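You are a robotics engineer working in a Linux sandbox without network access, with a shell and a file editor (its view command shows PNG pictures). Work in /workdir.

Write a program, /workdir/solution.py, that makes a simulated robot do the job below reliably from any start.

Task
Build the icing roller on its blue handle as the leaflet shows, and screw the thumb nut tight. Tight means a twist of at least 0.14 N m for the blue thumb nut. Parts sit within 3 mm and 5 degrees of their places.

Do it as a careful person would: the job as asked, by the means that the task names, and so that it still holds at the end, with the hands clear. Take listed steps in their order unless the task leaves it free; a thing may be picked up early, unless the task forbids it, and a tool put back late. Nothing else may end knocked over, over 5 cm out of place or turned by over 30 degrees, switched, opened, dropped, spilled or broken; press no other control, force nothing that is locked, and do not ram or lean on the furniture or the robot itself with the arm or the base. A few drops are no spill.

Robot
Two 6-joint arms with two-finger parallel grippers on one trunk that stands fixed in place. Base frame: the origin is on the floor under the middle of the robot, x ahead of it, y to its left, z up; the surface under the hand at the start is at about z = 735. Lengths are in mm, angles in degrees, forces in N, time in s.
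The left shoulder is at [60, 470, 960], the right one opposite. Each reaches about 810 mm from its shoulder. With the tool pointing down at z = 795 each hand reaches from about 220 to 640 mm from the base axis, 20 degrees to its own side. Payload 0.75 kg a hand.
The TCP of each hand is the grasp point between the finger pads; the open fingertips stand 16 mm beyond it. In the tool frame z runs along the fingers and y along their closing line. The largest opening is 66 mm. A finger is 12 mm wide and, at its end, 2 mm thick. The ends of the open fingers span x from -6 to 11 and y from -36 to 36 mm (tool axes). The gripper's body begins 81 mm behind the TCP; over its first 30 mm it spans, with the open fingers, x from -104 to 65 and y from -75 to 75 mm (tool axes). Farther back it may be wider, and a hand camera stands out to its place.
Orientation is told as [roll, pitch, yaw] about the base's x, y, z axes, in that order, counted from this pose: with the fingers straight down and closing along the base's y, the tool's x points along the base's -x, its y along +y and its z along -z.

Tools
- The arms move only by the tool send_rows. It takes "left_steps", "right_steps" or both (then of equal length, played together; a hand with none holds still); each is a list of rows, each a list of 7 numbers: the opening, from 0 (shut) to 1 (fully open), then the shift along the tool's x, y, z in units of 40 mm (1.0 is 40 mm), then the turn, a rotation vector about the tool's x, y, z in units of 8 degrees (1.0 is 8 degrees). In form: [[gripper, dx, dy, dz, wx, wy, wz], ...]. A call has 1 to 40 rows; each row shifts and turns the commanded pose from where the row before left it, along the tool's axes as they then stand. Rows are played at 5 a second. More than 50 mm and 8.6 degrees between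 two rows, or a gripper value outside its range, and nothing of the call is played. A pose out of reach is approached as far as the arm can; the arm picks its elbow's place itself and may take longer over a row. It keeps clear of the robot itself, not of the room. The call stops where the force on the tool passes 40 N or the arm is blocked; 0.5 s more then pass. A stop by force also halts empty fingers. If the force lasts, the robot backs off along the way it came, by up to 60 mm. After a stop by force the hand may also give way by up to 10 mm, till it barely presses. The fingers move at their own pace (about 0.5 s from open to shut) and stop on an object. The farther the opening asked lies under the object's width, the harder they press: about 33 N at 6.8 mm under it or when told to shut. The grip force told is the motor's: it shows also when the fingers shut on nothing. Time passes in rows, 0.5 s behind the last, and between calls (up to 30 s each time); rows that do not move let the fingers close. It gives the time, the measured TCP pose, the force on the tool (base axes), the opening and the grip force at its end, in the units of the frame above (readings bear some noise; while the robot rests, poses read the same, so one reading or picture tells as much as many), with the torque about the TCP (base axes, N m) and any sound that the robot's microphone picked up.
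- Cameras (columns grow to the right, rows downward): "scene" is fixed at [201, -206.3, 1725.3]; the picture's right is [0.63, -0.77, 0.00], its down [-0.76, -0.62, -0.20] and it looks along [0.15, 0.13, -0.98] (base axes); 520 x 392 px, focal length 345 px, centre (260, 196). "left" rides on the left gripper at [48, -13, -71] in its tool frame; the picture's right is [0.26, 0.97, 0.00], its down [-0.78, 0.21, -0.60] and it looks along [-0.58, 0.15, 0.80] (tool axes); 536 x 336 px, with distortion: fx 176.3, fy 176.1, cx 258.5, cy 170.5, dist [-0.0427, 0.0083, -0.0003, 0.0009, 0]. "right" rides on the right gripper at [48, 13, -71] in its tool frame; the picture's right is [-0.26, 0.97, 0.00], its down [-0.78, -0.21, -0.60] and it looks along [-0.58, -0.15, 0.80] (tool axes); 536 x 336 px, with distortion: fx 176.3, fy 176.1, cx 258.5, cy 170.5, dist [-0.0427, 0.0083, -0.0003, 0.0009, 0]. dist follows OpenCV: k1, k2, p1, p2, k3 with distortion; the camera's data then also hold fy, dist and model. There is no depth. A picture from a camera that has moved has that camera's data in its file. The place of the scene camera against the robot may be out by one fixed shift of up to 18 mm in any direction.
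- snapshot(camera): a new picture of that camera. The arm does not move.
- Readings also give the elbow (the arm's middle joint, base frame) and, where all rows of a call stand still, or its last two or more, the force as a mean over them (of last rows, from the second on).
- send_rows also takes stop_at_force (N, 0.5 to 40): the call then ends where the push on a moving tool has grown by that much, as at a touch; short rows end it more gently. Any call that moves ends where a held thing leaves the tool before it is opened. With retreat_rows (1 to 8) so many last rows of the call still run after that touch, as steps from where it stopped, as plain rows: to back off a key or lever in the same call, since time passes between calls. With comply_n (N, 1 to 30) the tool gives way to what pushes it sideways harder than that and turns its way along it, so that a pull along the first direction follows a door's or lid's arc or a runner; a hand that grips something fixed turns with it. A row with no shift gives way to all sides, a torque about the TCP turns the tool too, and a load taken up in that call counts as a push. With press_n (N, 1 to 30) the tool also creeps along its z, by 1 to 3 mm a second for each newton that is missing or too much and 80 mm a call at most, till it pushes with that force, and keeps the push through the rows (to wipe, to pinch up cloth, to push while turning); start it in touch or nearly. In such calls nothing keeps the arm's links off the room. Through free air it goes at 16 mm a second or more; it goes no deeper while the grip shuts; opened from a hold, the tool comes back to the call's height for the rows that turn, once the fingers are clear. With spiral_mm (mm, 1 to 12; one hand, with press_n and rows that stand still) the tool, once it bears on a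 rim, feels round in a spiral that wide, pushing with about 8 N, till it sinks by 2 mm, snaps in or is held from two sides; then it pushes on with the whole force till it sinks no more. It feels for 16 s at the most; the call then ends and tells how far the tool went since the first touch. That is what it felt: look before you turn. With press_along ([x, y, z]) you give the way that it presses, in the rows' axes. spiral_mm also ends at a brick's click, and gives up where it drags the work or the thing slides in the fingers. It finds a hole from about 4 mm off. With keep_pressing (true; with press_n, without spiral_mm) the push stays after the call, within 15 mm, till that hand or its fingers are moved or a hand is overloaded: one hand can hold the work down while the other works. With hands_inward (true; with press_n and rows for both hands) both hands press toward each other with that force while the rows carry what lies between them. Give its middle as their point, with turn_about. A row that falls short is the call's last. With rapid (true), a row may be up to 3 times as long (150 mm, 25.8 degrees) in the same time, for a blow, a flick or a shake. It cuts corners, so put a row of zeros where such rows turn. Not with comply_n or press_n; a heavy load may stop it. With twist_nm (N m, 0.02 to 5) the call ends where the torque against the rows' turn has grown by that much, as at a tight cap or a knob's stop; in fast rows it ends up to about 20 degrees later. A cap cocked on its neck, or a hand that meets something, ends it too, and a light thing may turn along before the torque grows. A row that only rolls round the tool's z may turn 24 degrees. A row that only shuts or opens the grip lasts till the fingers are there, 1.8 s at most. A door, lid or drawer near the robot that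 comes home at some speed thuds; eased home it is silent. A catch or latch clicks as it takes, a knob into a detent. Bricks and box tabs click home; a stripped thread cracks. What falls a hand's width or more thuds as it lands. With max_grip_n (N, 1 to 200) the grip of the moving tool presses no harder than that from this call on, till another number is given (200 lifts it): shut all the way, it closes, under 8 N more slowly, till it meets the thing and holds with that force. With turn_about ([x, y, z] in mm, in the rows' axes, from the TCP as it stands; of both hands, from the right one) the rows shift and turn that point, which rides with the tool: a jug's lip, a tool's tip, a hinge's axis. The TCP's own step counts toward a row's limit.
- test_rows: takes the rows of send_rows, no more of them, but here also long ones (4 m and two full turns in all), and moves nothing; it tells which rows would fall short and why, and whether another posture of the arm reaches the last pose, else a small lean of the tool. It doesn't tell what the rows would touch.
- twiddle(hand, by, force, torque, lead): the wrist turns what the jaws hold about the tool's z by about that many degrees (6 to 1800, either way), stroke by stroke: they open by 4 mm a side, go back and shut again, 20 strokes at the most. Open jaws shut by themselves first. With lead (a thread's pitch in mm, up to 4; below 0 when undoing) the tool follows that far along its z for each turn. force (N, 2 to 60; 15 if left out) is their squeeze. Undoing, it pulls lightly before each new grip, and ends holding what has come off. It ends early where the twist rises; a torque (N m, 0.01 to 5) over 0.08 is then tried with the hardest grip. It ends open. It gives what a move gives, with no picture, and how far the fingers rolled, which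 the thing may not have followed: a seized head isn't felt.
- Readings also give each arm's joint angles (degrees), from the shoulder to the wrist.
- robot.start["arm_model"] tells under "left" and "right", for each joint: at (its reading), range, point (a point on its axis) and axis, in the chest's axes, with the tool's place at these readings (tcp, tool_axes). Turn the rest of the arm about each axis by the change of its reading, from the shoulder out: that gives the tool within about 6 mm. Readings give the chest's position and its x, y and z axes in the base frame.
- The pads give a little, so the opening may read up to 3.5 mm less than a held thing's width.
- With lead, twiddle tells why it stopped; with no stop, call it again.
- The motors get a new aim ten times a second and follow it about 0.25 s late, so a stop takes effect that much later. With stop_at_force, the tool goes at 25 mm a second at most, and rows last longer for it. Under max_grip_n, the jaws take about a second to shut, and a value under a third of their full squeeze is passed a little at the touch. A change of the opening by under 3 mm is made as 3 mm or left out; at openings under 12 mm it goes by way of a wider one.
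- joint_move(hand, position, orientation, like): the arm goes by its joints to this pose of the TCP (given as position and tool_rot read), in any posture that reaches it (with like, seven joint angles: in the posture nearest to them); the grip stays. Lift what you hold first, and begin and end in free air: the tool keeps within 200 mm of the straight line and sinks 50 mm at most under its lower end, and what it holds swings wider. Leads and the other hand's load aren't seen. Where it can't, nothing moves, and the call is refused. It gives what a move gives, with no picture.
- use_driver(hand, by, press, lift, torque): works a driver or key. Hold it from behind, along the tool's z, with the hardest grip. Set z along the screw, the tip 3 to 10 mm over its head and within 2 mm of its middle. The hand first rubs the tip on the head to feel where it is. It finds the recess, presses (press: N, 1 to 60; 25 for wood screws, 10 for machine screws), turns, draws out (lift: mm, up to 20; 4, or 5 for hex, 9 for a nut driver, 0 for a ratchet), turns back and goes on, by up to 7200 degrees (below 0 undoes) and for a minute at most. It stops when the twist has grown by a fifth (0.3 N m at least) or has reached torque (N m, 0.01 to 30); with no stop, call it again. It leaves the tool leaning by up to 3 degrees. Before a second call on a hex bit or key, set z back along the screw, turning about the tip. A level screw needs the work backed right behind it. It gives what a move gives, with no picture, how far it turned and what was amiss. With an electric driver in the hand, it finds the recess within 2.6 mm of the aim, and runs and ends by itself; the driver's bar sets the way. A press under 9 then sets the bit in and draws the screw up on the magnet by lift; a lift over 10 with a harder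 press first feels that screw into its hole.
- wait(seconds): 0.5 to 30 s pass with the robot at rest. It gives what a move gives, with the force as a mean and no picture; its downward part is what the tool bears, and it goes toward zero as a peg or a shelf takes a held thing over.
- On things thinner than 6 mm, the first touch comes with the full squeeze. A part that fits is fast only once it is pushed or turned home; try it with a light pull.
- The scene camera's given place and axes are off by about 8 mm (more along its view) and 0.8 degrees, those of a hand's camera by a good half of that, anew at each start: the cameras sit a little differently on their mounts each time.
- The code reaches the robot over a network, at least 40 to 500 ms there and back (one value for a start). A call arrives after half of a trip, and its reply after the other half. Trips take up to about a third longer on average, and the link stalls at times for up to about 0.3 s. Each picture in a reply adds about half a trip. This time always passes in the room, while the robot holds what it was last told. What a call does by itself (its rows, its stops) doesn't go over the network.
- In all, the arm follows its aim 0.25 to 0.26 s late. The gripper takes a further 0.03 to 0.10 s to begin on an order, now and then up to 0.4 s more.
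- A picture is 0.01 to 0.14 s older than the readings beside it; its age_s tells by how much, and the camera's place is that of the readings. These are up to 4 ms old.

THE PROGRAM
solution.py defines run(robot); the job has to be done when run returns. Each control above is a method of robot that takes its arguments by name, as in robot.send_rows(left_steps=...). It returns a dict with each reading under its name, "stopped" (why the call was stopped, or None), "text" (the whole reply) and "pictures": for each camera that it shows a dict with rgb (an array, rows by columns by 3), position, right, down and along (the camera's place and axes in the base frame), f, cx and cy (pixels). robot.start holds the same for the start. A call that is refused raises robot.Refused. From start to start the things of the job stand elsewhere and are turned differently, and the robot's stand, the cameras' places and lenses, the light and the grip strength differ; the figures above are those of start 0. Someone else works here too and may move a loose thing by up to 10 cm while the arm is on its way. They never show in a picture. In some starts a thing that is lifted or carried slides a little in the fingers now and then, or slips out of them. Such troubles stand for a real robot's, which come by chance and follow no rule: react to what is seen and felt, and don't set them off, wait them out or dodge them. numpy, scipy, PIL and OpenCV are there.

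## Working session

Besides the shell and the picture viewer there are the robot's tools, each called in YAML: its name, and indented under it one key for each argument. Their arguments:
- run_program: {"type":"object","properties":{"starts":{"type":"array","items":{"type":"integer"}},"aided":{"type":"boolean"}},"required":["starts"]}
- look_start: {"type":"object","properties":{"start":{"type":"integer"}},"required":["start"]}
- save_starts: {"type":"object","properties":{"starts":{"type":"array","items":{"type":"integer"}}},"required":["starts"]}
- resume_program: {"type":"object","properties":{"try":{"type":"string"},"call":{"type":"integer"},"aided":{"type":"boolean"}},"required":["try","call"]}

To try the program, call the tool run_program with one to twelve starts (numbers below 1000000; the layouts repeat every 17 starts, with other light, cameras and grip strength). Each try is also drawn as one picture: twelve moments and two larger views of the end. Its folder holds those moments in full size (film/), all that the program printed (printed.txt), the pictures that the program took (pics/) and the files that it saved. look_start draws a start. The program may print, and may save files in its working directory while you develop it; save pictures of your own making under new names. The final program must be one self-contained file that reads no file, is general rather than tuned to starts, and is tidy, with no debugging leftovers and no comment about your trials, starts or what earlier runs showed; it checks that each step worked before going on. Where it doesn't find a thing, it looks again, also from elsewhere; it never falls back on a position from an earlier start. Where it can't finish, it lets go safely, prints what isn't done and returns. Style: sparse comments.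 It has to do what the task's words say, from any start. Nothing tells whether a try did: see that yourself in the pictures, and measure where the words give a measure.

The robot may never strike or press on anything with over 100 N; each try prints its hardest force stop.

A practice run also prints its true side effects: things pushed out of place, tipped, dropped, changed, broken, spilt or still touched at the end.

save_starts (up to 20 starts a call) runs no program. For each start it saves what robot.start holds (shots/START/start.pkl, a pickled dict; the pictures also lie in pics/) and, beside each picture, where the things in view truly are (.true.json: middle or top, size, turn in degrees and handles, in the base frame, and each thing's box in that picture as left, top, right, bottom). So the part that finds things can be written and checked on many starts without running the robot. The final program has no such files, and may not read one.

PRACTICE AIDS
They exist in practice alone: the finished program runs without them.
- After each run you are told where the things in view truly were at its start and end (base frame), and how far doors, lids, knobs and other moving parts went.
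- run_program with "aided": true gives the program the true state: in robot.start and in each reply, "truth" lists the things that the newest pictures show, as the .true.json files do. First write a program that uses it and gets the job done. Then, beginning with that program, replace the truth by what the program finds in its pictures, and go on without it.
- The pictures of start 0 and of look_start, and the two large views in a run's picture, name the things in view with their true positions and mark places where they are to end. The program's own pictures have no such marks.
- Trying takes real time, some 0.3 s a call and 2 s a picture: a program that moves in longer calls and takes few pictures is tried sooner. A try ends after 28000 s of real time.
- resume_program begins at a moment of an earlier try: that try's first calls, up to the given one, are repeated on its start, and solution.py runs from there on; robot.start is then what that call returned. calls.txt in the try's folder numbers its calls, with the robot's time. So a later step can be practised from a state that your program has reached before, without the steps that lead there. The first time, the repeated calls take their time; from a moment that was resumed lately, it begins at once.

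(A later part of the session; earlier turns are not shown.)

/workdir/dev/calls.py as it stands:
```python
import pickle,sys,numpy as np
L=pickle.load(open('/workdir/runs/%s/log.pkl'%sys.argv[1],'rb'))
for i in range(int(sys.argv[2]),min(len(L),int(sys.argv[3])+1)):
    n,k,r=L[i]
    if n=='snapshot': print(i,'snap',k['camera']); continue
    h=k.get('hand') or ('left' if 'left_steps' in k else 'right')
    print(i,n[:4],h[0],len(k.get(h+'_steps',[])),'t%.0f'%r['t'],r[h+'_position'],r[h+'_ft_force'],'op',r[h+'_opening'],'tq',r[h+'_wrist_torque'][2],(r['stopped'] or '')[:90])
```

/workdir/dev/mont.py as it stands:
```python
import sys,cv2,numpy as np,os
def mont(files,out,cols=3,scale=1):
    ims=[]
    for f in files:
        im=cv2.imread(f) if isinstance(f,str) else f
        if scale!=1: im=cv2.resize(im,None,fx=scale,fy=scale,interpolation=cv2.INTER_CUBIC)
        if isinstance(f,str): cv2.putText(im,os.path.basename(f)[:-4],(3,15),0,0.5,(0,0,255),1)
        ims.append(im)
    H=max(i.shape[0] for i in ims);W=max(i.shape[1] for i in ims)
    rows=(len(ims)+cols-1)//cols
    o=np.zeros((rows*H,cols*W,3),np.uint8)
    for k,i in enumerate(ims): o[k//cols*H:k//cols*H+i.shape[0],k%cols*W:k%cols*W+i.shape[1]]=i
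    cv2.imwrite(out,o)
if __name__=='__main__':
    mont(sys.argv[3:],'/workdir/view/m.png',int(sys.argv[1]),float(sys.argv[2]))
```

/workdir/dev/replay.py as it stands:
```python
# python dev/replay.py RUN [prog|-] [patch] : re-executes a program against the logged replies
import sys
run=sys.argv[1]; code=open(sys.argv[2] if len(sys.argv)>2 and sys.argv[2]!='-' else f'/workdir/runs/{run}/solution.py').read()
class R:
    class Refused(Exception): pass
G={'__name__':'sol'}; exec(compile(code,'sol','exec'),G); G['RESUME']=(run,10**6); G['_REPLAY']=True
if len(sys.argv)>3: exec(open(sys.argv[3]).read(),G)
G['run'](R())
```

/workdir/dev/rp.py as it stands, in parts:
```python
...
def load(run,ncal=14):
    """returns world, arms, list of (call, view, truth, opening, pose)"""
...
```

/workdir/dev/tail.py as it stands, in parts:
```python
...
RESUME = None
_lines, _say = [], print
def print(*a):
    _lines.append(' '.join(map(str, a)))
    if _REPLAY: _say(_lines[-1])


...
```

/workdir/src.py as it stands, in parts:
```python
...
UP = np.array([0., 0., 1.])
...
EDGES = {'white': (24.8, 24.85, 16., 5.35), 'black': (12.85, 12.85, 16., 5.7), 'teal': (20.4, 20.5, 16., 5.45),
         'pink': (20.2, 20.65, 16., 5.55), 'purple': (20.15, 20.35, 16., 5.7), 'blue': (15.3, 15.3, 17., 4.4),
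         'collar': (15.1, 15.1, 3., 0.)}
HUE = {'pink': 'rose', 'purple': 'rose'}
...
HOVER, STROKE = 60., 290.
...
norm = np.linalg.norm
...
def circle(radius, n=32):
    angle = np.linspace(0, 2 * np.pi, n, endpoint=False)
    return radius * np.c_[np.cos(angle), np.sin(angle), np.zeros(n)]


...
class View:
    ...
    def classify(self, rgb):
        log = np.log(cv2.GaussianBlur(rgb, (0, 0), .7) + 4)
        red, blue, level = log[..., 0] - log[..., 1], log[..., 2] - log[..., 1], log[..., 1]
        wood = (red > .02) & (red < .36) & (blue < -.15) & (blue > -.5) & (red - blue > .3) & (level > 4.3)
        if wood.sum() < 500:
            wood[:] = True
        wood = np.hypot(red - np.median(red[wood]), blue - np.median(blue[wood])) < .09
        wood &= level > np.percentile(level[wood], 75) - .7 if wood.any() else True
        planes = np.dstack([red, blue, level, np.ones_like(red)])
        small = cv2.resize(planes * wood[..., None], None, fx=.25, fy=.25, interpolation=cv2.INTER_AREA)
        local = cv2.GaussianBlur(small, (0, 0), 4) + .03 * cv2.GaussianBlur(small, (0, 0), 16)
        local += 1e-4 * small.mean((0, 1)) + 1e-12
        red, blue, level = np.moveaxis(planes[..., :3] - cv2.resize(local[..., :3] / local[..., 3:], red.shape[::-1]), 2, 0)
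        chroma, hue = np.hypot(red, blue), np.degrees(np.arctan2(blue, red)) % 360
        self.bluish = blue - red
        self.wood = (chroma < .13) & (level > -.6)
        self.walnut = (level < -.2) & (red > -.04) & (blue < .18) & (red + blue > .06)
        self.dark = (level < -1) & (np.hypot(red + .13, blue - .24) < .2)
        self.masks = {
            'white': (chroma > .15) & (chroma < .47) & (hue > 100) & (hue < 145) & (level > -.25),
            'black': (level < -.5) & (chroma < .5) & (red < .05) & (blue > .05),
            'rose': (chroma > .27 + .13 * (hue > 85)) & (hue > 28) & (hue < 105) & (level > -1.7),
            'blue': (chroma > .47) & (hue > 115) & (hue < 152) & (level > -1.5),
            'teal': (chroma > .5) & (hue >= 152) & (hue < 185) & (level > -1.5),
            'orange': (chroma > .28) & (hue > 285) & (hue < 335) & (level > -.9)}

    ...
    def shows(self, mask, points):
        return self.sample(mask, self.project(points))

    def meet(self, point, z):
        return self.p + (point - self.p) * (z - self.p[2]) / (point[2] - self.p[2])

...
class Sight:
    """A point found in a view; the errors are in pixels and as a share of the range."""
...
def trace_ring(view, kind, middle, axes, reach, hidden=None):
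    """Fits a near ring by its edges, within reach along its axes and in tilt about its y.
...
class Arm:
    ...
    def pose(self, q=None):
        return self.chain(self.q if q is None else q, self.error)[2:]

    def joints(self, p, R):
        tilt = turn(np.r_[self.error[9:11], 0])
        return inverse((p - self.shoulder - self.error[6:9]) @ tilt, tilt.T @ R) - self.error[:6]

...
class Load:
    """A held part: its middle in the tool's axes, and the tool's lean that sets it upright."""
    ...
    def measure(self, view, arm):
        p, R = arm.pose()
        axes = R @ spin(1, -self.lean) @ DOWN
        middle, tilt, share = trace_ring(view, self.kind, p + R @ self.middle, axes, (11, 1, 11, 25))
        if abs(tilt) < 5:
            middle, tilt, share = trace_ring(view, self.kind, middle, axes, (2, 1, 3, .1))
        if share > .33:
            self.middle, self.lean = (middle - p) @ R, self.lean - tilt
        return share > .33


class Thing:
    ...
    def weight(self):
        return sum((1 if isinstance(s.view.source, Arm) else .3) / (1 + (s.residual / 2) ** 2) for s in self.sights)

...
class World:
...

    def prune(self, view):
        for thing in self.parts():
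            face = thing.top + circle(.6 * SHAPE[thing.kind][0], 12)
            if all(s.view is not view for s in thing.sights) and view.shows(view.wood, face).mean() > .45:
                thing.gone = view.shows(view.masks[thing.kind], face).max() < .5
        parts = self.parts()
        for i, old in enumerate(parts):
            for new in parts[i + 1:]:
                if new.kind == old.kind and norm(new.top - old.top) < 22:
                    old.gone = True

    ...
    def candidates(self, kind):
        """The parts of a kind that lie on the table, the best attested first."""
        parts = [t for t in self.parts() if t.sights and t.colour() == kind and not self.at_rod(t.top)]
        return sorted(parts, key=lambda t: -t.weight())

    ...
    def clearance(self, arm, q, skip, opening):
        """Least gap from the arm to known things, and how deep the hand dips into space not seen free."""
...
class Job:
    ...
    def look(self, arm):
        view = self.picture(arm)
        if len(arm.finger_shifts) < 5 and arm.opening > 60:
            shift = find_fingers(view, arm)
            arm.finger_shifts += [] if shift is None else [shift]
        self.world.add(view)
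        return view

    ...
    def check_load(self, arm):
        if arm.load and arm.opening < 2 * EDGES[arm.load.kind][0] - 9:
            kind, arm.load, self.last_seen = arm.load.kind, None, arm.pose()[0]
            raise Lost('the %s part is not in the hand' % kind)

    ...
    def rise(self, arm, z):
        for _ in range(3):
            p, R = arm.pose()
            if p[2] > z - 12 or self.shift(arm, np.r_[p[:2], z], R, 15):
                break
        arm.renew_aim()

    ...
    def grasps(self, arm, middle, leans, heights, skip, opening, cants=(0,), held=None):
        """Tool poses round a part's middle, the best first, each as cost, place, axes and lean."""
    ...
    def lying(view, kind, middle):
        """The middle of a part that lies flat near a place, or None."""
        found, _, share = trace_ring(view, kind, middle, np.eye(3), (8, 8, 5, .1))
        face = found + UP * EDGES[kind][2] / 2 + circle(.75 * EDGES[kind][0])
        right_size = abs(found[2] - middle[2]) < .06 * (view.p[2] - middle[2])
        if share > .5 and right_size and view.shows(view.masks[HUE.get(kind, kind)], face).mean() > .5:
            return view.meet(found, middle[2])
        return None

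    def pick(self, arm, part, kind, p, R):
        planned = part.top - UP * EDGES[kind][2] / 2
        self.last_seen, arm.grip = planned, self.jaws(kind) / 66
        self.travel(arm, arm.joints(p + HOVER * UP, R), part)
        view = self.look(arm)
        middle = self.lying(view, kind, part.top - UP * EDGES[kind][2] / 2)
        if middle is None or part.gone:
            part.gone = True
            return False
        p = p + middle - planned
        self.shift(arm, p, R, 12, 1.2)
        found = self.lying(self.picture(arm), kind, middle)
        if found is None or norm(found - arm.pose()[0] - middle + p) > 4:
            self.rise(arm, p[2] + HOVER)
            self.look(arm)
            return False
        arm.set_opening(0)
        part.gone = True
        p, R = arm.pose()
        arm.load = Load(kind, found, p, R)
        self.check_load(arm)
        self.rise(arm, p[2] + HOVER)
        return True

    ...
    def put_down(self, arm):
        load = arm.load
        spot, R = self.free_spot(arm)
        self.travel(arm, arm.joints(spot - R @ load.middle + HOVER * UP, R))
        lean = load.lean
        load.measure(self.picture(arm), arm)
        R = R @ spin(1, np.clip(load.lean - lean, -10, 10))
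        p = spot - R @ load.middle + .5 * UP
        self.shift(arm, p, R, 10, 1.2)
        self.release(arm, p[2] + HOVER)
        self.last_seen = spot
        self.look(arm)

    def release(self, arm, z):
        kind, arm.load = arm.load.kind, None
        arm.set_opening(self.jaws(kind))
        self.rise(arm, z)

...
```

```bash
cd /workdir && python dev/calls.py 015_start4 83 105 | cut -c1-120; python dev/calls.py 015_start4 1 30 | grep " r " | cut -c1-120; python - <<'E'
import pickle,numpy as np
np.set_printoptions(precision=2,suppress=True,linewidth=160)
L=pickle.load(open('runs/015_start4/log.pkl','rb'))
for i in (85,87,89):
    print(np.array(L[i][1]['right_steps'])[:6],L[i][2]['right_joint angles'], L[i][2]['right_wrist_torque'])
E
```

```text
83 snap left
84 send l 15 t159 [303.0, 469.9, 1060.6] [-0.4, -0.8, -1.1] op 64.8 tq -0.02 
85 send r 31 t161 [350.6, -445.7, 1067.5] [9.1, 3.8, 5.1] op 50.0 tq 0.18 stopped in row 5 (right hand): the force on th
86 join r 0 t162 [350.4, -445.9, 1067.4] [2.3, 0.1, -0.4] op 50.0 tq 0.04 
87 send r 39 t163 [389.6, -419.4, 1065.1] [8.0, 3.0, 4.3] op 50.0 tq 0.1 stopped in row 5 (right hand): the force on the
88 join r 0 t164 [389.5, -419.8, 1065.1] [0.3, -0.6, -1.1] op 50.0 tq 0.02 
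89 send r 40 t172 [595.5, -124.9, 877.8] [-19.7, -14.0, 0.2] op 50.0 tq -0.01 
90 send r 10 t175 [591.2, -60.5, 816.0] [-15.5, -12.5, -0.7] op 50.0 tq 0.03 
91 snap right
92 send r 8 t178 [593.4, -58.6, 760.2] [6.9, 5.3, -0.9] op 50.0 tq 0.02 
93 send r 3 t179 [592.7, -59.7, 759.3] [-21.4, -16.8, 3.2] op 50.0 tq 0.0 
94 send r 3 t180 [591.1, -60.3, 754.1] [-9.6, -8.2, 2.7] op 50.0 tq 0.04 
95 snap right
96 send r 1 t182 [591.6, -60.4, 755.4] [-19.8, -15.8, 1.4] op 24.8 tq 0.03 
97 send r 7 t184 [589.5, -63.1, 807.6] [21.5, 16.9, -2.4] op 24.8 tq 0.02 
98 send r 32 t192 [332.8, 34.2, 812.2] [5.8, 10.8, -1.6] op 24.8 tq -0.06 
99 snap right
100 send r 8 t194 [332.0, 34.4, 754.0] [-1.4, -2.9, 0.1] op 24.8 tq 0.02 
101 send r 3 t196 [333.6, 35.6, 753.9] [4.5, 7.5, -2.9] op 24.8 tq 0.02 
102 send r 1 t196 [333.0, 35.6, 753.8] [1.6, 4.9, -3.2] op 49.8 tq 0.07 
103 send r 7 t198 [332.9, 34.9, 812.7] [5.5, 10.5, -1.6] op 49.8 tq -0.03 
104 snap right
105 send r 40 t208 [361.6, -416.5, 1038.9] [11.4, 2.8, 3.6] op 49.8 tq -0.03 
13 send r 20 t30 [253.7, -40.5, 1016.3] [5.0, 10.2, 4.7] op 66.0 tq 0.0 
14 join r 0 t31 [253.5, -41.0, 1016.4] [-2.4, -5.7, -7.3] op 66.0 tq -0.03 
16 send r 8 t34 [289.8, -38.3, 1012.2] [0.2, 2.2, -0.4] op 66.0 tq -0.03 
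18 send r 8 t38 [324.8, -45.6, 1010.2] [6.7, 7.9, 4.1] op 66.0 tq 0.0 
20 send r 12 t43 [367.7, -77.5, 1008.3] [10.7, 12.6, 4.6] op 66.0 tq -0.01 
22 send r 23 t49 [298.4, -470.3, 1062.4] [-4.1, 1.8, -2.6] op 66.0 tq -0.02 
[[ 0.75 -0.55  0.17 -0.04 -0.   -0.14 -0.28]
 [ 0.75 -0.46  0.15  0.01 -0.01 -0.11 -0.19]
 [ 0.75 -0.46  0.16  0.03 -0.01 -0.11 -0.19]
 [ 0.75 -0.46  0.17  0.06 -0.01 -0.11 -0.19]
 [ 0.75 -0.46  0.18  0.08 -0.01 -0.11 -0.19]
 [ 0.75 -0.45  0.19  0.11 -0.01 -0.11 -0.19]] [4.4, -14.8, 0.0, 104.5, 0.5, 87.3, -2.6] [-0.21, -0.69, 0.18]
[[ 0.75 -0.47  0.14  0.12 -0.01 -0.04 -0.22]
 [ 0.75 -0.33  0.11  0.05 -0.   -0.07 -0.12]
 [ 0.75 -0.32  0.11  0.07 -0.   -0.07 -0.12]
 [ 0.75 -0.32  0.1   0.08  0.02 -0.07 -0.13]
 [ 0.75 -0.32  0.12  0.09 -0.01 -0.07 -0.12]
 [ 0.75 -0.32  0.13  0.1  -0.01 -0.07 -0.12]] [8.3, -8.2, 0.0, 98.5, 0.6, 84.7, -4.6] [0.0, -0.24, 0.1]
[[ 0.75 -0.37  0.1   0.16  0.   -0.01 -0.11]
 [ 0.75 -0.23  0.08  0.06 -0.   -0.05 -0.13]
 [ 0.75 -0.23  0.08  0.07 -0.   -0.05 -0.08]
 [ 0.75 -0.22  0.08  0.08 -0.   -0.05 -0.08]
 [ 0.75 -0.22  0.06  0.08  0.02 -0.05 -0.08]
 [ 0.75 -0.22  0.08  0.09 -0.   -0.05 -0.08]] [32.9, 50.3, 0.0, 47.6, -0.4, 61.3, -6.3] [-0.12, 0.34, -0.01]
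```

```bash
cd /workdir && (for s in 014_start1 014_start2 014_start6 014_start12 015_start4 015_start7 015_start8 015_start9 013_start0 013_start3; do echo $s; done | xargs -P2 -I{} sh -c 'OMP_NUM_THREADS=1 python dev/replay.py {} - /tmp/p.py > /tmp/ly_{} 2>&1'); grep -h "^LY" /tmp/ly_* | awk '{m=($9+$10+$11)/3; if (m<0.97 || $5<0.7) print}'; grep -h "^LY" /tmp/ly_* | wc -l
```

```text
LY white h84 share 0.66 dz -0.5 mask 1.00 1.00 0.94 d 0.3 
LY pink h80 share 0.66 dz -1.2 mask 1.00 1.00 1.00 d 0.5 
LY teal h84 share 0.65 dz -0.7 mask 1.00 1.00 1.00 d 0.5 [0.001 miss 0.18]
LY white h54 share 0.68 dz 0.3 mask 1.00 1.00 1.00 d 0.8 
LY teal h139 share 0.26 dz 0.8 mask 0.00 0.00 0.00 d 9.0 
LY white h77 share 0.74 dz 0.3 mask 0.69 0.66 0.94 d 0.3 
LY black h69 share 0.79 dz -0.1 mask 1.00 0.90 1.00 d 0.2 
LY pink h75 share 0.64 dz -0.0 mask 1.00 1.00 1.00 d 0.2 
LY white h142 share 0.73 dz 1.0 mask 0.94 0.91 1.00 d 0.4 [0.003 miss 0.29]
LY white h80 share 0.78 dz 1.1 mask 0.86 0.87 0.81 d 0.5 
LY black h155 share 0.71 dz 4.4 mask 0.53 0.70 0.53 d 0.7 [-0.049 miss 0.12]
LY black h96 share 0.59 dz 1.9 mask 0.55 0.86 0.54 d 0.2 [-0.037 miss 0.11]
LY blue h84 share 0.68 dz 0.3 mask 1.00 0.91 1.00 d 0.2 [-0.028 miss 0.23]
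139
```

```bash
cd /workdir && grep -l "mask 0.53\|mask 0.69" /tmp/ly_*; cat > /tmp/p2.py <<'E'
import sys
_say0=print
_n=[0]
def lying(view, kind, middle):
    found, _, share = trace_ring(view, kind, middle, np.eye(3), (8, 8, 5, .1))
    pts=[found + UP * EDGES[kind][2] / 2 + circle(r) for r in (.9*EDGES[kind][0],.75*EDGES[kind][0],EDGES[kind][3]+2)]
    m=view.masks[HUE.get(kind, kind)]
    c=[view.shows(m,p).mean() for p in pts]
    if .1<np.mean(c)<.9:
        _say('LY',kind,np.round(c,2).tolist(),'wood',[round(float(view.shows(view.wood,p).mean()),2) for p in pts])
        a=view.rgb.copy(); b=a.copy(); b[m]=(0,255,0); b[view.wood]=(255,0,0)
        _n[0]+=1; cv2.imwrite('/workdir/view/ly_%s_%d.png'%(RESUME[0],_n[0]),np.hstack([a,b])[:220,:,::-1])
    return _ly(view,kind,middle)
_ly=Job.lying
Job.lying=staticmethod(lying)
E
rm -f view/ly_*; (for s in $(grep -l "mask 0.53\|mask 0.69" /tmp/ly_* | sed 's/.*ly_//') 015_start5; do echo $s; done | xargs -P2 -I{} sh -c 'OMP_NUM_THREADS=1 python dev/replay.py {} - /tmp/p2.py | grep ^LY'); python dev/mont.py 1 1 view/ly_*
```

```text
/tmp/ly_015_start4
/tmp/ly_015_start9
LY white [0.8700000047683716, 0.8600000143051147, 0.8100000023841858] wood [0.0, 0.0, 0.0]
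LY black [0.7900000214576721, 0.5299999713897705, 0.5299999713897705] wood [0.06, 0.0, 0.0]
LY black [0.6899999976158142, 0.550000011920929, 0.5400000214576721] wood [0.0, 0.0, 0.0]
LY white [0.6600000262260437, 0.6899999976158142, 0.9399999976158142] wood [0.0, 0.0, 0.0]
LY pink [0.3499999940395355, 0.5799999833106995, 0.5699999928474426] wood [0.59, 0.38, 0.0]
LY pink [0.3799999952316284, 0.550000011920929, 0.6600000262260437] wood [0.56, 0.43, 0.0]
```

View /workdir/view/m.png

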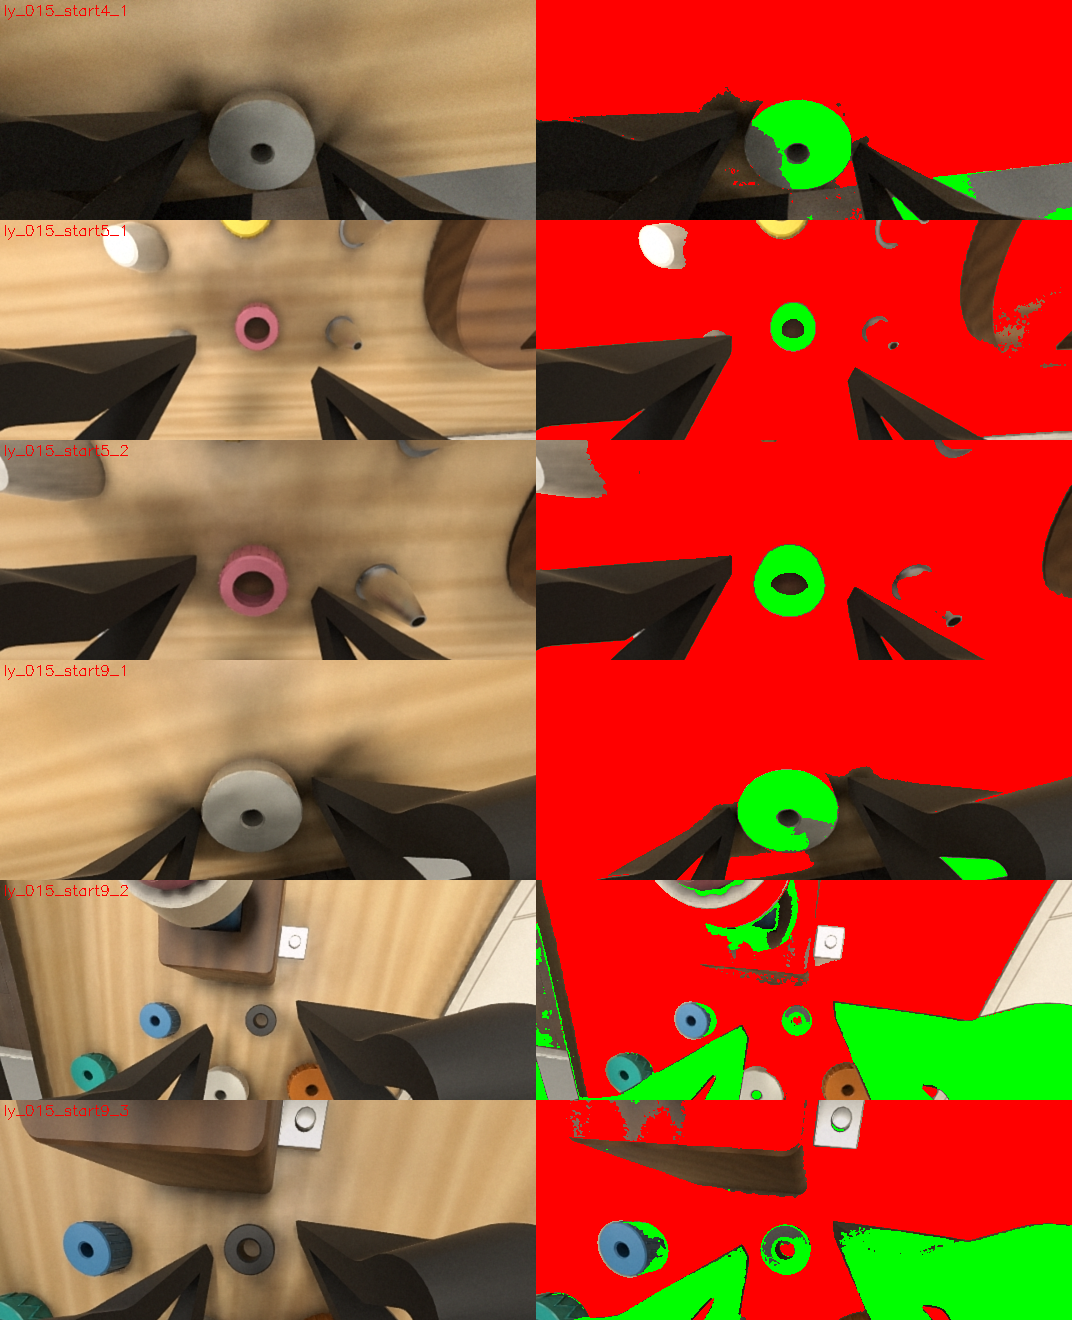

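```bash
cd /workdir && cat > dev/ed.py <<'E'
s=open('/workdir/src.py').read()
def rep(a,b):
    global s
    assert s.count(a)==1,(s.count(a),a)
    s=s.replace(a,b)
def between(a,b,new):
    global s
    i=s.index(a); j=s.index(b,i)
    s=s[:i]+new+s[j:]
def save():
    open('/workdir/src.py','w').write(s); compile(s,'src','exec')
    open('/workdir/solution.py','w').write(s+open('/workdir/dev/tail.py').read())
E
cat dev/ed.py - > /tmp/e.py <<'E'
rep("(level < -.5) & (chroma < .5) &","(level < -.5) & (chroma < .58) &")
between("        face = found + UP * EDGES[kind][2] / 2 + circle(.75","    def pick(self",'''        face = found + UP * EDGES[kind][2] / 2 + circle(.82 * EDGES[kind][0])
        right_size = abs(found[2] - middle[2]) < .06 * (view.p[2] - middle[2]) and view.shows(view.wood, face).mean() < .15
        if share > .45 and right_size and view.shows(view.masks[HUE.get(kind, kind)], face).mean() > .3:
            return view.meet(found, middle[2])
        return None

''')
rep('''        p, R = arm.pose()
        arm.load = Load(kind, found, p, R)
        self.check_load(arm)
        self.rise(arm, p[2] + HOVER)
        return True
''','''        arm.load = Load(kind, found, *arm.pose())
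        if abs(arm.opening - 2 * EDGES[kind][1]) > 5:
            self.release(arm, p[2] + HOVER)
            return False
        self.rise(arm, p[2] + HOVER)
        return True
''')
rep('''        self.last_seen = spot
        self.look(arm)
''','''        self.last_seen = spot
        view = self.look(arm)
        middle = self.lying(view, load.kind, spot)
        if middle is not None:
            self.world.expect(view, load.kind, middle + UP * EDGES[load.kind][2] / 2)
''')
rep('''    def prune(self, view):''','''    def expect(self, view, colour, top):
        if all(norm(part.top - top) > 20 for part in self.candidates(colour)):
            thing = Thing(HUE.get(colour, colour), top)
            thing.sights.append(Sight(view, thing.kind, top, 2., .1))
            thing.sights[0].bluish = float(colour == 'purple')
            self.things.append(thing)

    def prune(self, view):''')
save()
E
python /tmp/e.py
```

```text
(no output)
```

run_program:
  starts: [13,14,15,16,22,25]
  aided: true

```text
start 13: the program ran to its end; ended at 188 s after 87 calls; force stops 0; side effects: none; picture: runs/016_start13/film.png
truly, at the start (base frame, mm): white guide ring middle [359.0, -19.0, 743.0], turned -89.0 degrees; pink pearl ring middle [623.0, -104.0, 743.0], turned 32.0 degrees; black spacer middle [378.0, -327.0, 743.0], turned -122.0 degrees; teal zigzag ring middle [461.0, -27.0, 743.0], turned 147.0 degrees; black spacer middle [471.0, 158.0, 743.0], turned -3.0 degrees; purple wave ring middle [411.0, -197.0, 743.0], turned -20.0 degrees; white guide ring middle [341.0, 85.0, 743.0], turned 140.0 degrees; blue thumb nut middle [332.0, -100.0, 743.0], turned -119.0 degrees; roller handle middle [490.0, -150.0, 842.0], turned -90.0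 degrees; nozzle cover middle [420.0, 207.0, 751.0], turned -90.0 degrees; orange ribbed ring middle [570.0, -270.0, 743.0], turned -90.0 degrees; nozzle cover middle [485.0, 207.0, 751.0], turned -90.0 degrees; teal screw ring middle [400.0, 273.0, 743.0], turned -90.0 degrees; yellow screw ring middle [470.0, 273.0, 743.0], turned -90.0 degrees; nozzle cover middle [550.0, 207.0, 751.0], turned -90.0 degrees; piping nozzle middle [420.0, 340.0, 752.0], turned -90.0 degrees
truly, at the end (base frame, mm): white guide ring middle [359.0, -19.0, 743.0], turned -89.0 degrees; pink pearl ring middle [634.0, -52.0, 743.0], turned 30.0 degrees; black spacer middle [378.0, -327.0, 743.0], turned -122.0 degrees; teal zigzag ring middle [461.0, -27.0, 743.0], turned 147.0 degrees; black spacer middle [471.0, 158.0, 743.0], turned -3.0 degrees; purple wave ring middle [411.0, -197.0, 743.0], turned -20.0 degrees; white guide ring middle [490.0, -150.0, 828.0], turned 119.0 degrees; blue thumb nut middle [332.0, -100.0, 743.0], turned -119.0 degrees; piping nozzle middle [420.0, 340.0, 752.0], turned -90.0 degrees; bottle caddy middle [490.0, 485.0, 756.0], turned -90.0 degrees; piping nozzle middle [485.0, 340.0, 752.0], turned -90.0 degrees; teal screw ring middle [400.0, 273.0, 743.0], turned -90.0 degrees; yellow screw ring middle [470.0, 273.0, 743.0], turned -90.0 degrees; piping nozzle middle [550.0, 340.0, 752.0], turned -90.0 degrees; nozzle cover middle [420.0, 207.0, 751.0], turned -90.0 degrees; teal icing bottle middle [580.0, 650.0, 786.0], turned -87.0 degrees
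Not done (the pink part could not be picked up): pink part not mounted, black part not mounted, teal part not mounted, black part not mounted, purple part not mounted, white part not mounted, blue part not mounted, thumb nut not tightened. | cpu 39 s

start 14: the program ran to its end; ended at 568 s after 300 calls; force stops 0; side effects: none; picture: runs/016_start14/film.png
truly, at the start (base frame, mm): white guide ring middle [308.0, -435.0, 743.0], turned 24.0 degrees; pink pearl ring middle [374.0, -243.0, 743.0], turned -139.0 degrees; black spacer middle [453.0, -77.0, 743.0], turned -134.0 degrees; teal zigzag ring middle [342.0, -47.0, 743.0], turned -18.0 degrees; black spacer middle [296.0, 113.0, 743.0], turned -138.0 degrees; purple wave ring middle [231.0, -157.0, 743.0], turned 52.0 degrees; white guide ring middle [259.0, 38.0, 743.0], turned -26.0 degrees; blue thumb nut middle [259.0, -305.0, 743.0], turned 6.0 degrees; nozzle cover middle [385.0, 207.0, 751.0], turned -90.0 degrees; nozzle cover middle [320.0, 207.0, 751.0], turned -90.0 degrees; roller handle middle [390.0, -150.0, 842.0], turned -90.0 degrees; nozzle cover middle [450.0, 207.0, 751.0], turned -90.0 degrees; orange ribbed ring middle [470.0, -270.0, 743.0], turned -90.0 degrees; yellow screw ring middle [370.0, 273.0, 743.0], turned -90.0 degrees; roller leaflet middle [633.0, -249.0, 868.0], turned -85.0 degrees; teal screw ring middle [300.0, 273.0, 743.0], turned -90.0 degrees
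truly, at the end (base frame, mm): white guide ring middle [390.0, -150.0, 923.0], turned 58.0 degrees; pink pearl ring middle [390.0, -150.0, 844.0], turned 19.0 degrees; black spacer middle [390.0, -150.0, 860.0], turned -110.0 degrees; teal zigzag ring middle [390.0, -150.0, 876.0], turned -34.0 degrees; black spacer middle [390.0, -150.0, 892.0], turned -157.0 degrees; purple wave ring middle [390.0, -150.0, 907.0], turned -65.0 degrees; white guide ring middle [390.0, -150.0, 828.0], turned 49.0 degrees; blue thumb nut middle [390.0, -150.0, 942.0], turned -150.0 degrees; bottle caddy middle [390.0, 485.0, 756.0], turned -90.0 degrees; piping nozzle middle [320.0, 340.0, 752.0], turned -90.0 degrees; piping nozzle middle [385.0, 340.0, 752.0], turned -90.0 degrees; piping nozzle middle [450.0, 340.0, 752.0], turned -90.0 degrees; teal screw ring middle [300.0, 273.0, 743.0], turned -90.0 degrees; teal icing bottle middle [480.0, 650.0, 786.0], turned -87.0 degrees; yellow screw ring middle [370.0, 273.0, 743.0], turned -90.0 degrees; pink screw ring middle [440.0, 273.0, 743.0], turned -90.0 degrees
The roller is built; the thumb nut bore 0.41 N m. | cpu 51 s

start 15: the program ran to its end; ended at 600 s after 311 calls; force stops 0; side effects: none; picture: runs/016_start15/film.png
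truly, at the start (base frame, mm): white guide ring middle [389.0, -467.0, 743.0], turned 81.0 degrees; pink pearl ring middle [564.0, -269.0, 743.0], turned 168.0 degrees; black spacer middle [334.0, -23.0, 743.0], turned 176.0 degrees; teal zigzag ring middle [546.0, -194.0, 743.0], turned -72.0 degrees; black spacer middle [360.0, 56.0, 743.0], turned -131.0 degrees; purple wave ring middle [282.0, -119.0, 743.0], turned -164.0 degrees; white guide ring middle [528.0, 128.0, 743.0], turned -165.0 degrees; blue thumb nut middle [298.0, -186.0, 743.0], turned -134.0 degrees; nozzle cover middle [320.0, 207.0, 751.0], turned -90.0 degrees; nozzle cover middle [385.0, 207.0, 751.0], turned -90.0 degrees; nozzle cover middle [450.0, 207.0, 751.0], turned -90.0 degrees; roller handle middle [390.0, -150.0, 842.0], turned -90.0 degrees; yellow screw ring middle [370.0, 273.0, 743.0], turned -90.0 degrees; teal screw ring middle [300.0, 273.0, 743.0], turned -90.0 degrees; pink screw ring middle [440.0, 273.0, 743.0], turned -90.0 degrees; piping nozzle middle [320.0, 340.0, 752.0], turned -90.0 degrees
truly, at the end (base frame, mm): white guide ring middle [390.0, -150.0, 828.0], turned 115.0 degrees; pink pearl ring middle [390.0, -150.0, 844.0], turned 151.0 degrees; black spacer middle [390.0, -150.0, 860.0], turned 131.0 degrees; teal zigzag ring middle [390.0, -150.0, 876.0], turned -67.0 degrees; black spacer middle [390.0, -150.0, 892.0], turned 139.0 degrees; purple wave ring middle [390.0, -150.0, 907.0], turned 110.0 degrees; white guide ring middle [390.0, -150.0, 923.0], turned 140.0 degrees; blue thumb nut middle [390.0, -150.0, 942.0], turned -111.0 degrees; bottle caddy middle [390.0, 485.0, 756.0], turned -90.0 degrees; piping nozzle middle [320.0, 340.0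, 752.0], turned -90.0 degrees; piping nozzle middle [385.0, 340.0, 752.0], turned -90.0 degrees; piping nozzle middle [450.0, 340.0, 752.0], turned -90.0 degrees; teal screw ring middle [300.0, 273.0, 743.0], turned -90.0 degrees; yellow screw ring middle [370.0, 273.0, 743.0], turned -90.0 degrees; teal icing bottle middle [480.0, 650.0, 786.0], turned -87.0 degrees; pink screw ring middle [440.0, 273.0, 743.0], turned -90.0 degrees
The roller is built; the thumb nut bore 0.31 N m. | cpu 53 s

start 16: the program ran to its end; ended at 660 s after 309 calls; force stops 0; side effects: none; picture: runs/016_start16/film.png
truly, at the start (base frame, mm): white guide ring middle [360.0, -251.0, 743.0], turned 106.0 degrees; pink pearl ring middle [552.0, 66.0, 743.0], turned 163.0 degrees; black spacer middle [474.0, -371.0, 743.0], turned -13.0 degrees; teal zigzag ring middle [541.0, -355.0, 743.0], turned 11.0 degrees; black spacer middle [441.0, -2.0, 743.0], turned 94.0 degrees; purple wave ring middle [375.0, 61.0, 743.0], turned -7.0 degrees; white guide ring middle [360.0, -91.0, 743.0], turned 145.0 degrees; blue thumb nut middle [460.0, -267.0, 743.0], turned -163.0 degrees; roller handle middle [440.0, -150.0, 842.0], turned -90.0 degrees; nozzle cover middle [370.0, 207.0, 751.0], turned -90.0 degrees; nozzle cover middle [435.0, 207.0, 751.0], turned -90.0 degrees; orange ribbed ring middle [520.0, -270.0, 743.0], turned -90.0 degrees; nozzle cover middle [500.0, 207.0, 751.0], turned -90.0 degrees; teal screw ring middle [350.0, 273.0, 743.0], turned -90.0 degrees; yellow screw ring middle [420.0, 273.0, 743.0], turned -90.0 degrees; roller leaflet middle [718.0, -264.0, 868.0], turned -85.0 degrees
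truly, at the end (base frame, mm): white guide ring middle [440.0, -150.0, 923.0], turned 133.0 degrees; pink pearl ring middle [440.0, -150.0, 844.0], turned 126.0 degrees; black spacer middle [440.0, -150.0, 892.0], turned 13.0 degrees; teal zigzag ring middle [440.0, -150.0, 876.0], turned 58.0 degrees; black spacer middle [440.0, -150.0, 860.0], turned 69.0 degrees; purple wave ring middle [440.0, -150.0, 907.0], turned -30.0 degrees; white guide ring middle [440.0, -150.0, 828.0], turned 61.0 degrees; blue thumb nut middle [440.0, -150.0, 942.0], turned 37.0 degrees; teal screw ring middle [350.0, 273.0, 743.0], turned -90.0 degrees; yellow screw ring middle [420.0, 273.0, 743.0], turned -90.0 degrees; nozzle cover middle [370.0, 207.0, 751.0], turned -90.0 degrees; pink screw ring middle [490.0, 273.0, 743.0], turned -90.0 degrees; nozzle cover middle [435.0, 207.0, 751.0], turned -90.0 degrees; orange ribbed ring middle [520.0, -270.0, 743.0], turned -90.0 degrees; roller handle middle [440.0, -150.0, 842.0], turned -92.0 degrees
The roller is built; the thumb nut bore 0.30 N m. | cpu 58 s

start 22: the program ran to its end; ended at 752 s after 342 calls; force stops 0; side effects: none; picture: runs/016_start22/film.png
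truly, at the start (base frame, mm): white guide ring middle [324.0, -10.0, 743.0], turned 1.0 degrees; pink pearl ring middle [555.0, 92.0, 743.0], turned -110.0 degrees; black spacer middle [590.0, -161.0, 743.0], turned 10.0 degrees; teal zigzag ring middle [397.0, -309.0, 743.0], turned -84.0 degrees; black spacer middle [415.0, -80.0, 743.0], turned 100.0 degrees; purple wave ring middle [517.0, -50.0, 743.0], turned 132.0 degrees; white guide ring middle [406.0, 15.0, 743.0], turned -67.0 degrees; blue thumb nut middle [348.0, -125.0, 743.0], turned 121.0 degrees; nozzle cover middle [420.0, 207.0, 751.0], turned -90.0 degrees; nozzle cover middle [485.0, 207.0, 751.0], turned -90.0 degrees; teal screw ring middle [400.0, 273.0, 743.0], turned -90.0 degrees; roller handle middle [490.0, -150.0, 842.0], turned -90.0 degrees; yellow screw ring middle [470.0, 273.0, 743.0], turned -90.0 degrees; nozzle cover middle [550.0, 207.0, 751.0], turned -90.0 degrees; piping nozzle middle [420.0, 340.0, 752.0], turned -90.0 degrees; pink screw ring middle [540.0, 273.0, 743.0], turned -90.0 degrees
truly, at the end (base frame, mm): white guide ring middle [490.0, -150.0, 923.0], turned -28.0 degrees; pink pearl ring middle [490.0, -150.0, 844.0], turned -139.0 degrees; black spacer middle [490.0, -150.0, 860.0], turned 12.0 degrees; teal zigzag ring middle [490.0, -150.0, 876.0], turned -70.0 degrees; black spacer middle [490.0, -150.0, 892.0], turned 32.0 degrees; purple wave ring middle [490.0, -150.0, 907.0], turned 113.0 degrees; white guide ring middle [490.0, -150.0, 828.0], turned -85.0 degrees; blue thumb nut middle [490.0, -150.0, 942.0], turned -169.0 degrees; piping nozzle middle [420.0, 340.0, 752.0], turned -90.0 degrees; bottle caddy middle [490.0, 485.0, 756.0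], turned -90.0 degrees; piping nozzle middle [485.0, 340.0, 752.0], turned -90.0 degrees; teal screw ring middle [400.0, 273.0, 743.0], turned -90.0 degrees; yellow screw ring middle [470.0, 273.0, 743.0], turned -90.0 degrees; piping nozzle middle [550.0, 340.0, 752.0], turned -90.0 degrees; nozzle cover middle [420.0, 207.0, 751.0], turned -90.0 degrees; pink screw ring middle [540.0, 273.0, 743.0], turned -90.0 degrees
The roller is built; the thumb nut bore 0.36 N m. | cpu 53 s

start 25: the program ran to its end; ended at 605 s after 312 calls; force stops 0; side effects: none; picture: runs/016_start25/film.png
truly, at the start (base frame, mm): white guide ring middle [271.0, 107.0, 743.0], turned -21.0 degrees; pink pearl ring middle [211.0, 227.0, 743.0], turned -37.0 degrees; black spacer middle [547.0, 50.0, 743.0], turned -149.0 degrees; teal zigzag ring middle [484.0, -37.0, 743.0], turned 42.0 degrees; black spacer middle [296.0, 408.0, 743.0], turned 148.0 degrees; purple wave ring middle [465.0, 82.0, 743.0], turned -146.0 degrees; white guide ring middle [297.0, 278.0, 743.0], turned -81.0 degrees; blue thumb nut middle [432.0, 324.0, 743.0], turned -137.0 degrees; nozzle cover middle [207.0, 500.0, 751.0], turned -45.0 degrees; roller handle middle [417.0, 205.0, 842.0], turned -45.0 degrees; roller leaflet middle [663.0, 303.0, 868.0], turned -45.0 degrees
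truly, at the end (base frame, mm): white guide ring middle [417.0, 205.0, 923.0], turned -13.0 degrees; pink pearl ring middle [417.0, 205.0, 844.0], turned 97.0 degrees; teal zigzag ring middle [417.0, 205.0, 876.0], turned 46.0 degrees; white guide ring middle [417.0, 205.0, 828.0], turned -77.0 degrees; blue thumb nut middle [417.0, 205.0, 942.0], turned 11.0 degrees; nozzle cover middle [207.0, 500.0, 751.0], turned -45.0 degrees; roller handle middle [417.0, 205.0, 842.0], turned -47.0 degrees
The roller is built; the thumb nut bore 0.39 N m. | cpu 49 s
```

```bash
cd /workdir && cat runs/016_start13/trace.txt | cut -c1-170;  for s in 14 15 16 22 25; do echo == $s; grep -v "on_stack.*True\|nut_height\|line_up (0, 0).*true\|pick.*True" runs/016_start$s/trace.txt | cut -c1-150; done
```

```text
  31 t  78 find_rod right [ 490.8 -147.5  819.5] res [0.8 0.6 1.1 1.1] parts whi8 whi9 bla6 bla5 pur9 pin7 blu9 tea0 tea9 ora8 pin0
  41 t  98 pick white right [340.9  86.6] True held [ 1.6  0.  13. ] lean -12.1 op 48.1
  50 t 111 line_up (0, 0) held [ 1.5  0.2 12.8] lean -10.9 op 48.1 [-1.4 -0.3  3.4] true off [-1.  0.  4.]
  63 t 132 on_stack white True
  72 t 149 pick pink right [ 623.1 -101.3] False 
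  75 t 164 pick pink left [539.3 275.9] False 
  78 t 170 search pink
  79 t 170 search pink
  80 t 170 search pink
  81 t 170 search pink
  82 t 170 search pink
  83 t 170 search pink
  84 t 170 search pink
  85 t 170 search pink
  86 t 170 search pink
Not done (the pink part could not be picked up): pink part not mounted, black part not mounted, teal part not mounted, black part not mounted, purple part not mounted, wh
== 14
  31 t  76 find_rod right [ 385.8 -143.4  819.5] res [0.6 0.7 0.3 1. ] parts whi5 whi8 bla7 bla8 pur6 pin9 blu6 tea10 tea1 ora7
  87 t 170 pick black right [290.8 118.9] False 
The roller is built; the thumb nut bore 0.41 N m.
== 15
  31 t  76 find_rod right [ 391.7 -150.7  819.5] res [0.9 0.4 0.5 0.8] parts whi6 bla9 bla9 pur9 pin8 blu10 tea8 tea1 ora8 whi6
  44 t 107 put_down [280.  60. 743.]
 107 t 211 pick black right [361.2  55.3] False 
The roller is built; the thumb nut bore 0.31 N m.
== 16
  31 t  83 find_rod right [ 439.2 -150.1  819.5] res [0.7 0.6 0.5 0.7] parts whi9 whi11 whi0 bla10 bla5 pur8 pin5 blu8 tea1 tea6 ora7
  71 t 166 put_down [340. -60. 743.]
  74 t 181 pick pink right [339.4 -59. ] False 
  77 t 188 search pink
The roller is built; the thumb nut bore 0.30 N m.
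== 22
  31 t  86 find_rod right [ 490.1 -150.2  819.5] res [1.1 1.2 0.6 0.6] parts whi9 whi8 bla10 pur9 pin5 blu9 tea0 tea8 ora5 bla6
  71 t 172 put_down [420.   0. 743.]
 130 t 297 pick teal right [ 395.8 -309.2] False 
The roller is built; the thumb nut bore 0.36 N m.
== 25
  30 t  70 find_rod left [417.1 205.7 819.5] res [0.6 1.7 1.5 0.6] parts whi8 whi8 bla3 bla4 pur8 pin4 blu7 tea6 ora8
The roller is built; the thumb nut bore 0.39 N m.
```

View /workdir/runs/016_start13/film.png

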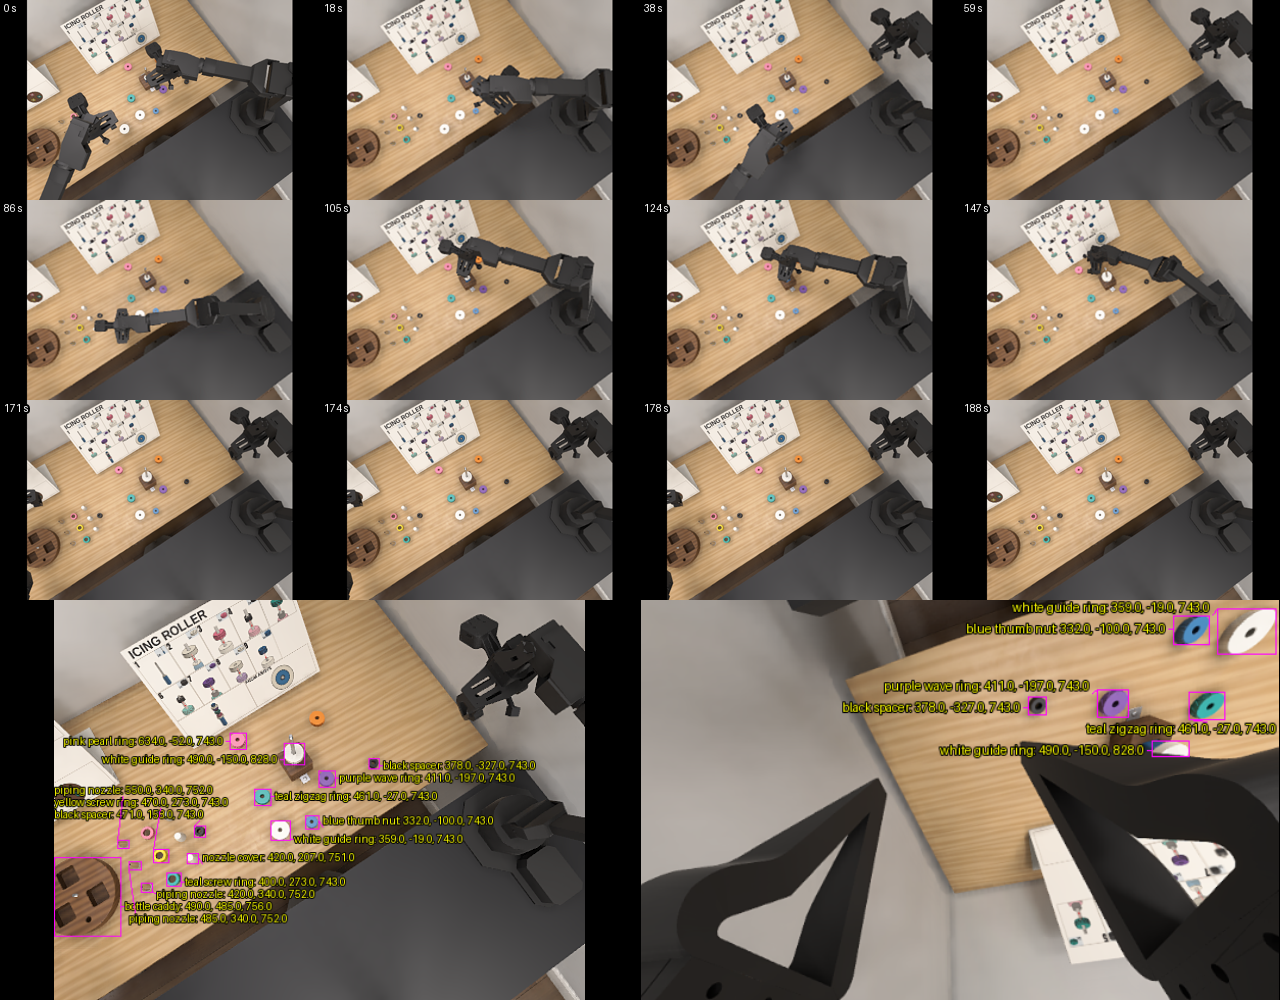

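```bash
cd /workdir && cat > /tmp/p.py <<'E'
import pickle
def search(self,kind):
    w=self.world
    for v in w.views: v.rgb=None
    st=dict(err=[s.error for s in w.sources],rod=w.rod.top,unknown=w.unknown,bare=w.bare,things=[(t.kind,t.top,t.weight(),t.gone) for t in w.things],start=self.robot.start)
    pickle.dump(st,open('/workdir/dev/state13.pkl','wb'))
    part=Thing('rose',np.array([634.,-52,751]))
    for arm in self.arms:
      for leans in (np.arange(-40,41,4),np.arange(-60,61,2)):
        P=self.grasps(arm, part.top - 8 * UP, leans, [0, HOVER / 2, HOVER], part, 65, (0, -4, 4))
        print(arm.name,len(P),[(round(c),l,np.round(arm.joints(p,R)).tolist(),np.round(w.clearance(arm,arm.joints(p,R)[None],None,65)).ravel().tolist()) for c,p,R,l in P[:3]])
    raise SystemExit
Job.search=search
E
OMP_NUM_THREADS=1 python dev/replay.py 016_start13 - /tmp/p.py | tail -4
```

```text
right 0 []
right 47 [(66, np.int64(-44), [31.0, 78.0, 35.0, 36.0, 31.0, -58.0], [21.0, 0.0]), (66, np.int64(-50), [29.0, 79.0, 39.0, 55.0, 29.0, -74.0], [17.0, 0.0]), (69, np.int64(-46), [31.0, 78.0, 37.0, 42.0, 28.0, -63.0], [20.0, 0.0])]
left 0 []
left 0 []
```

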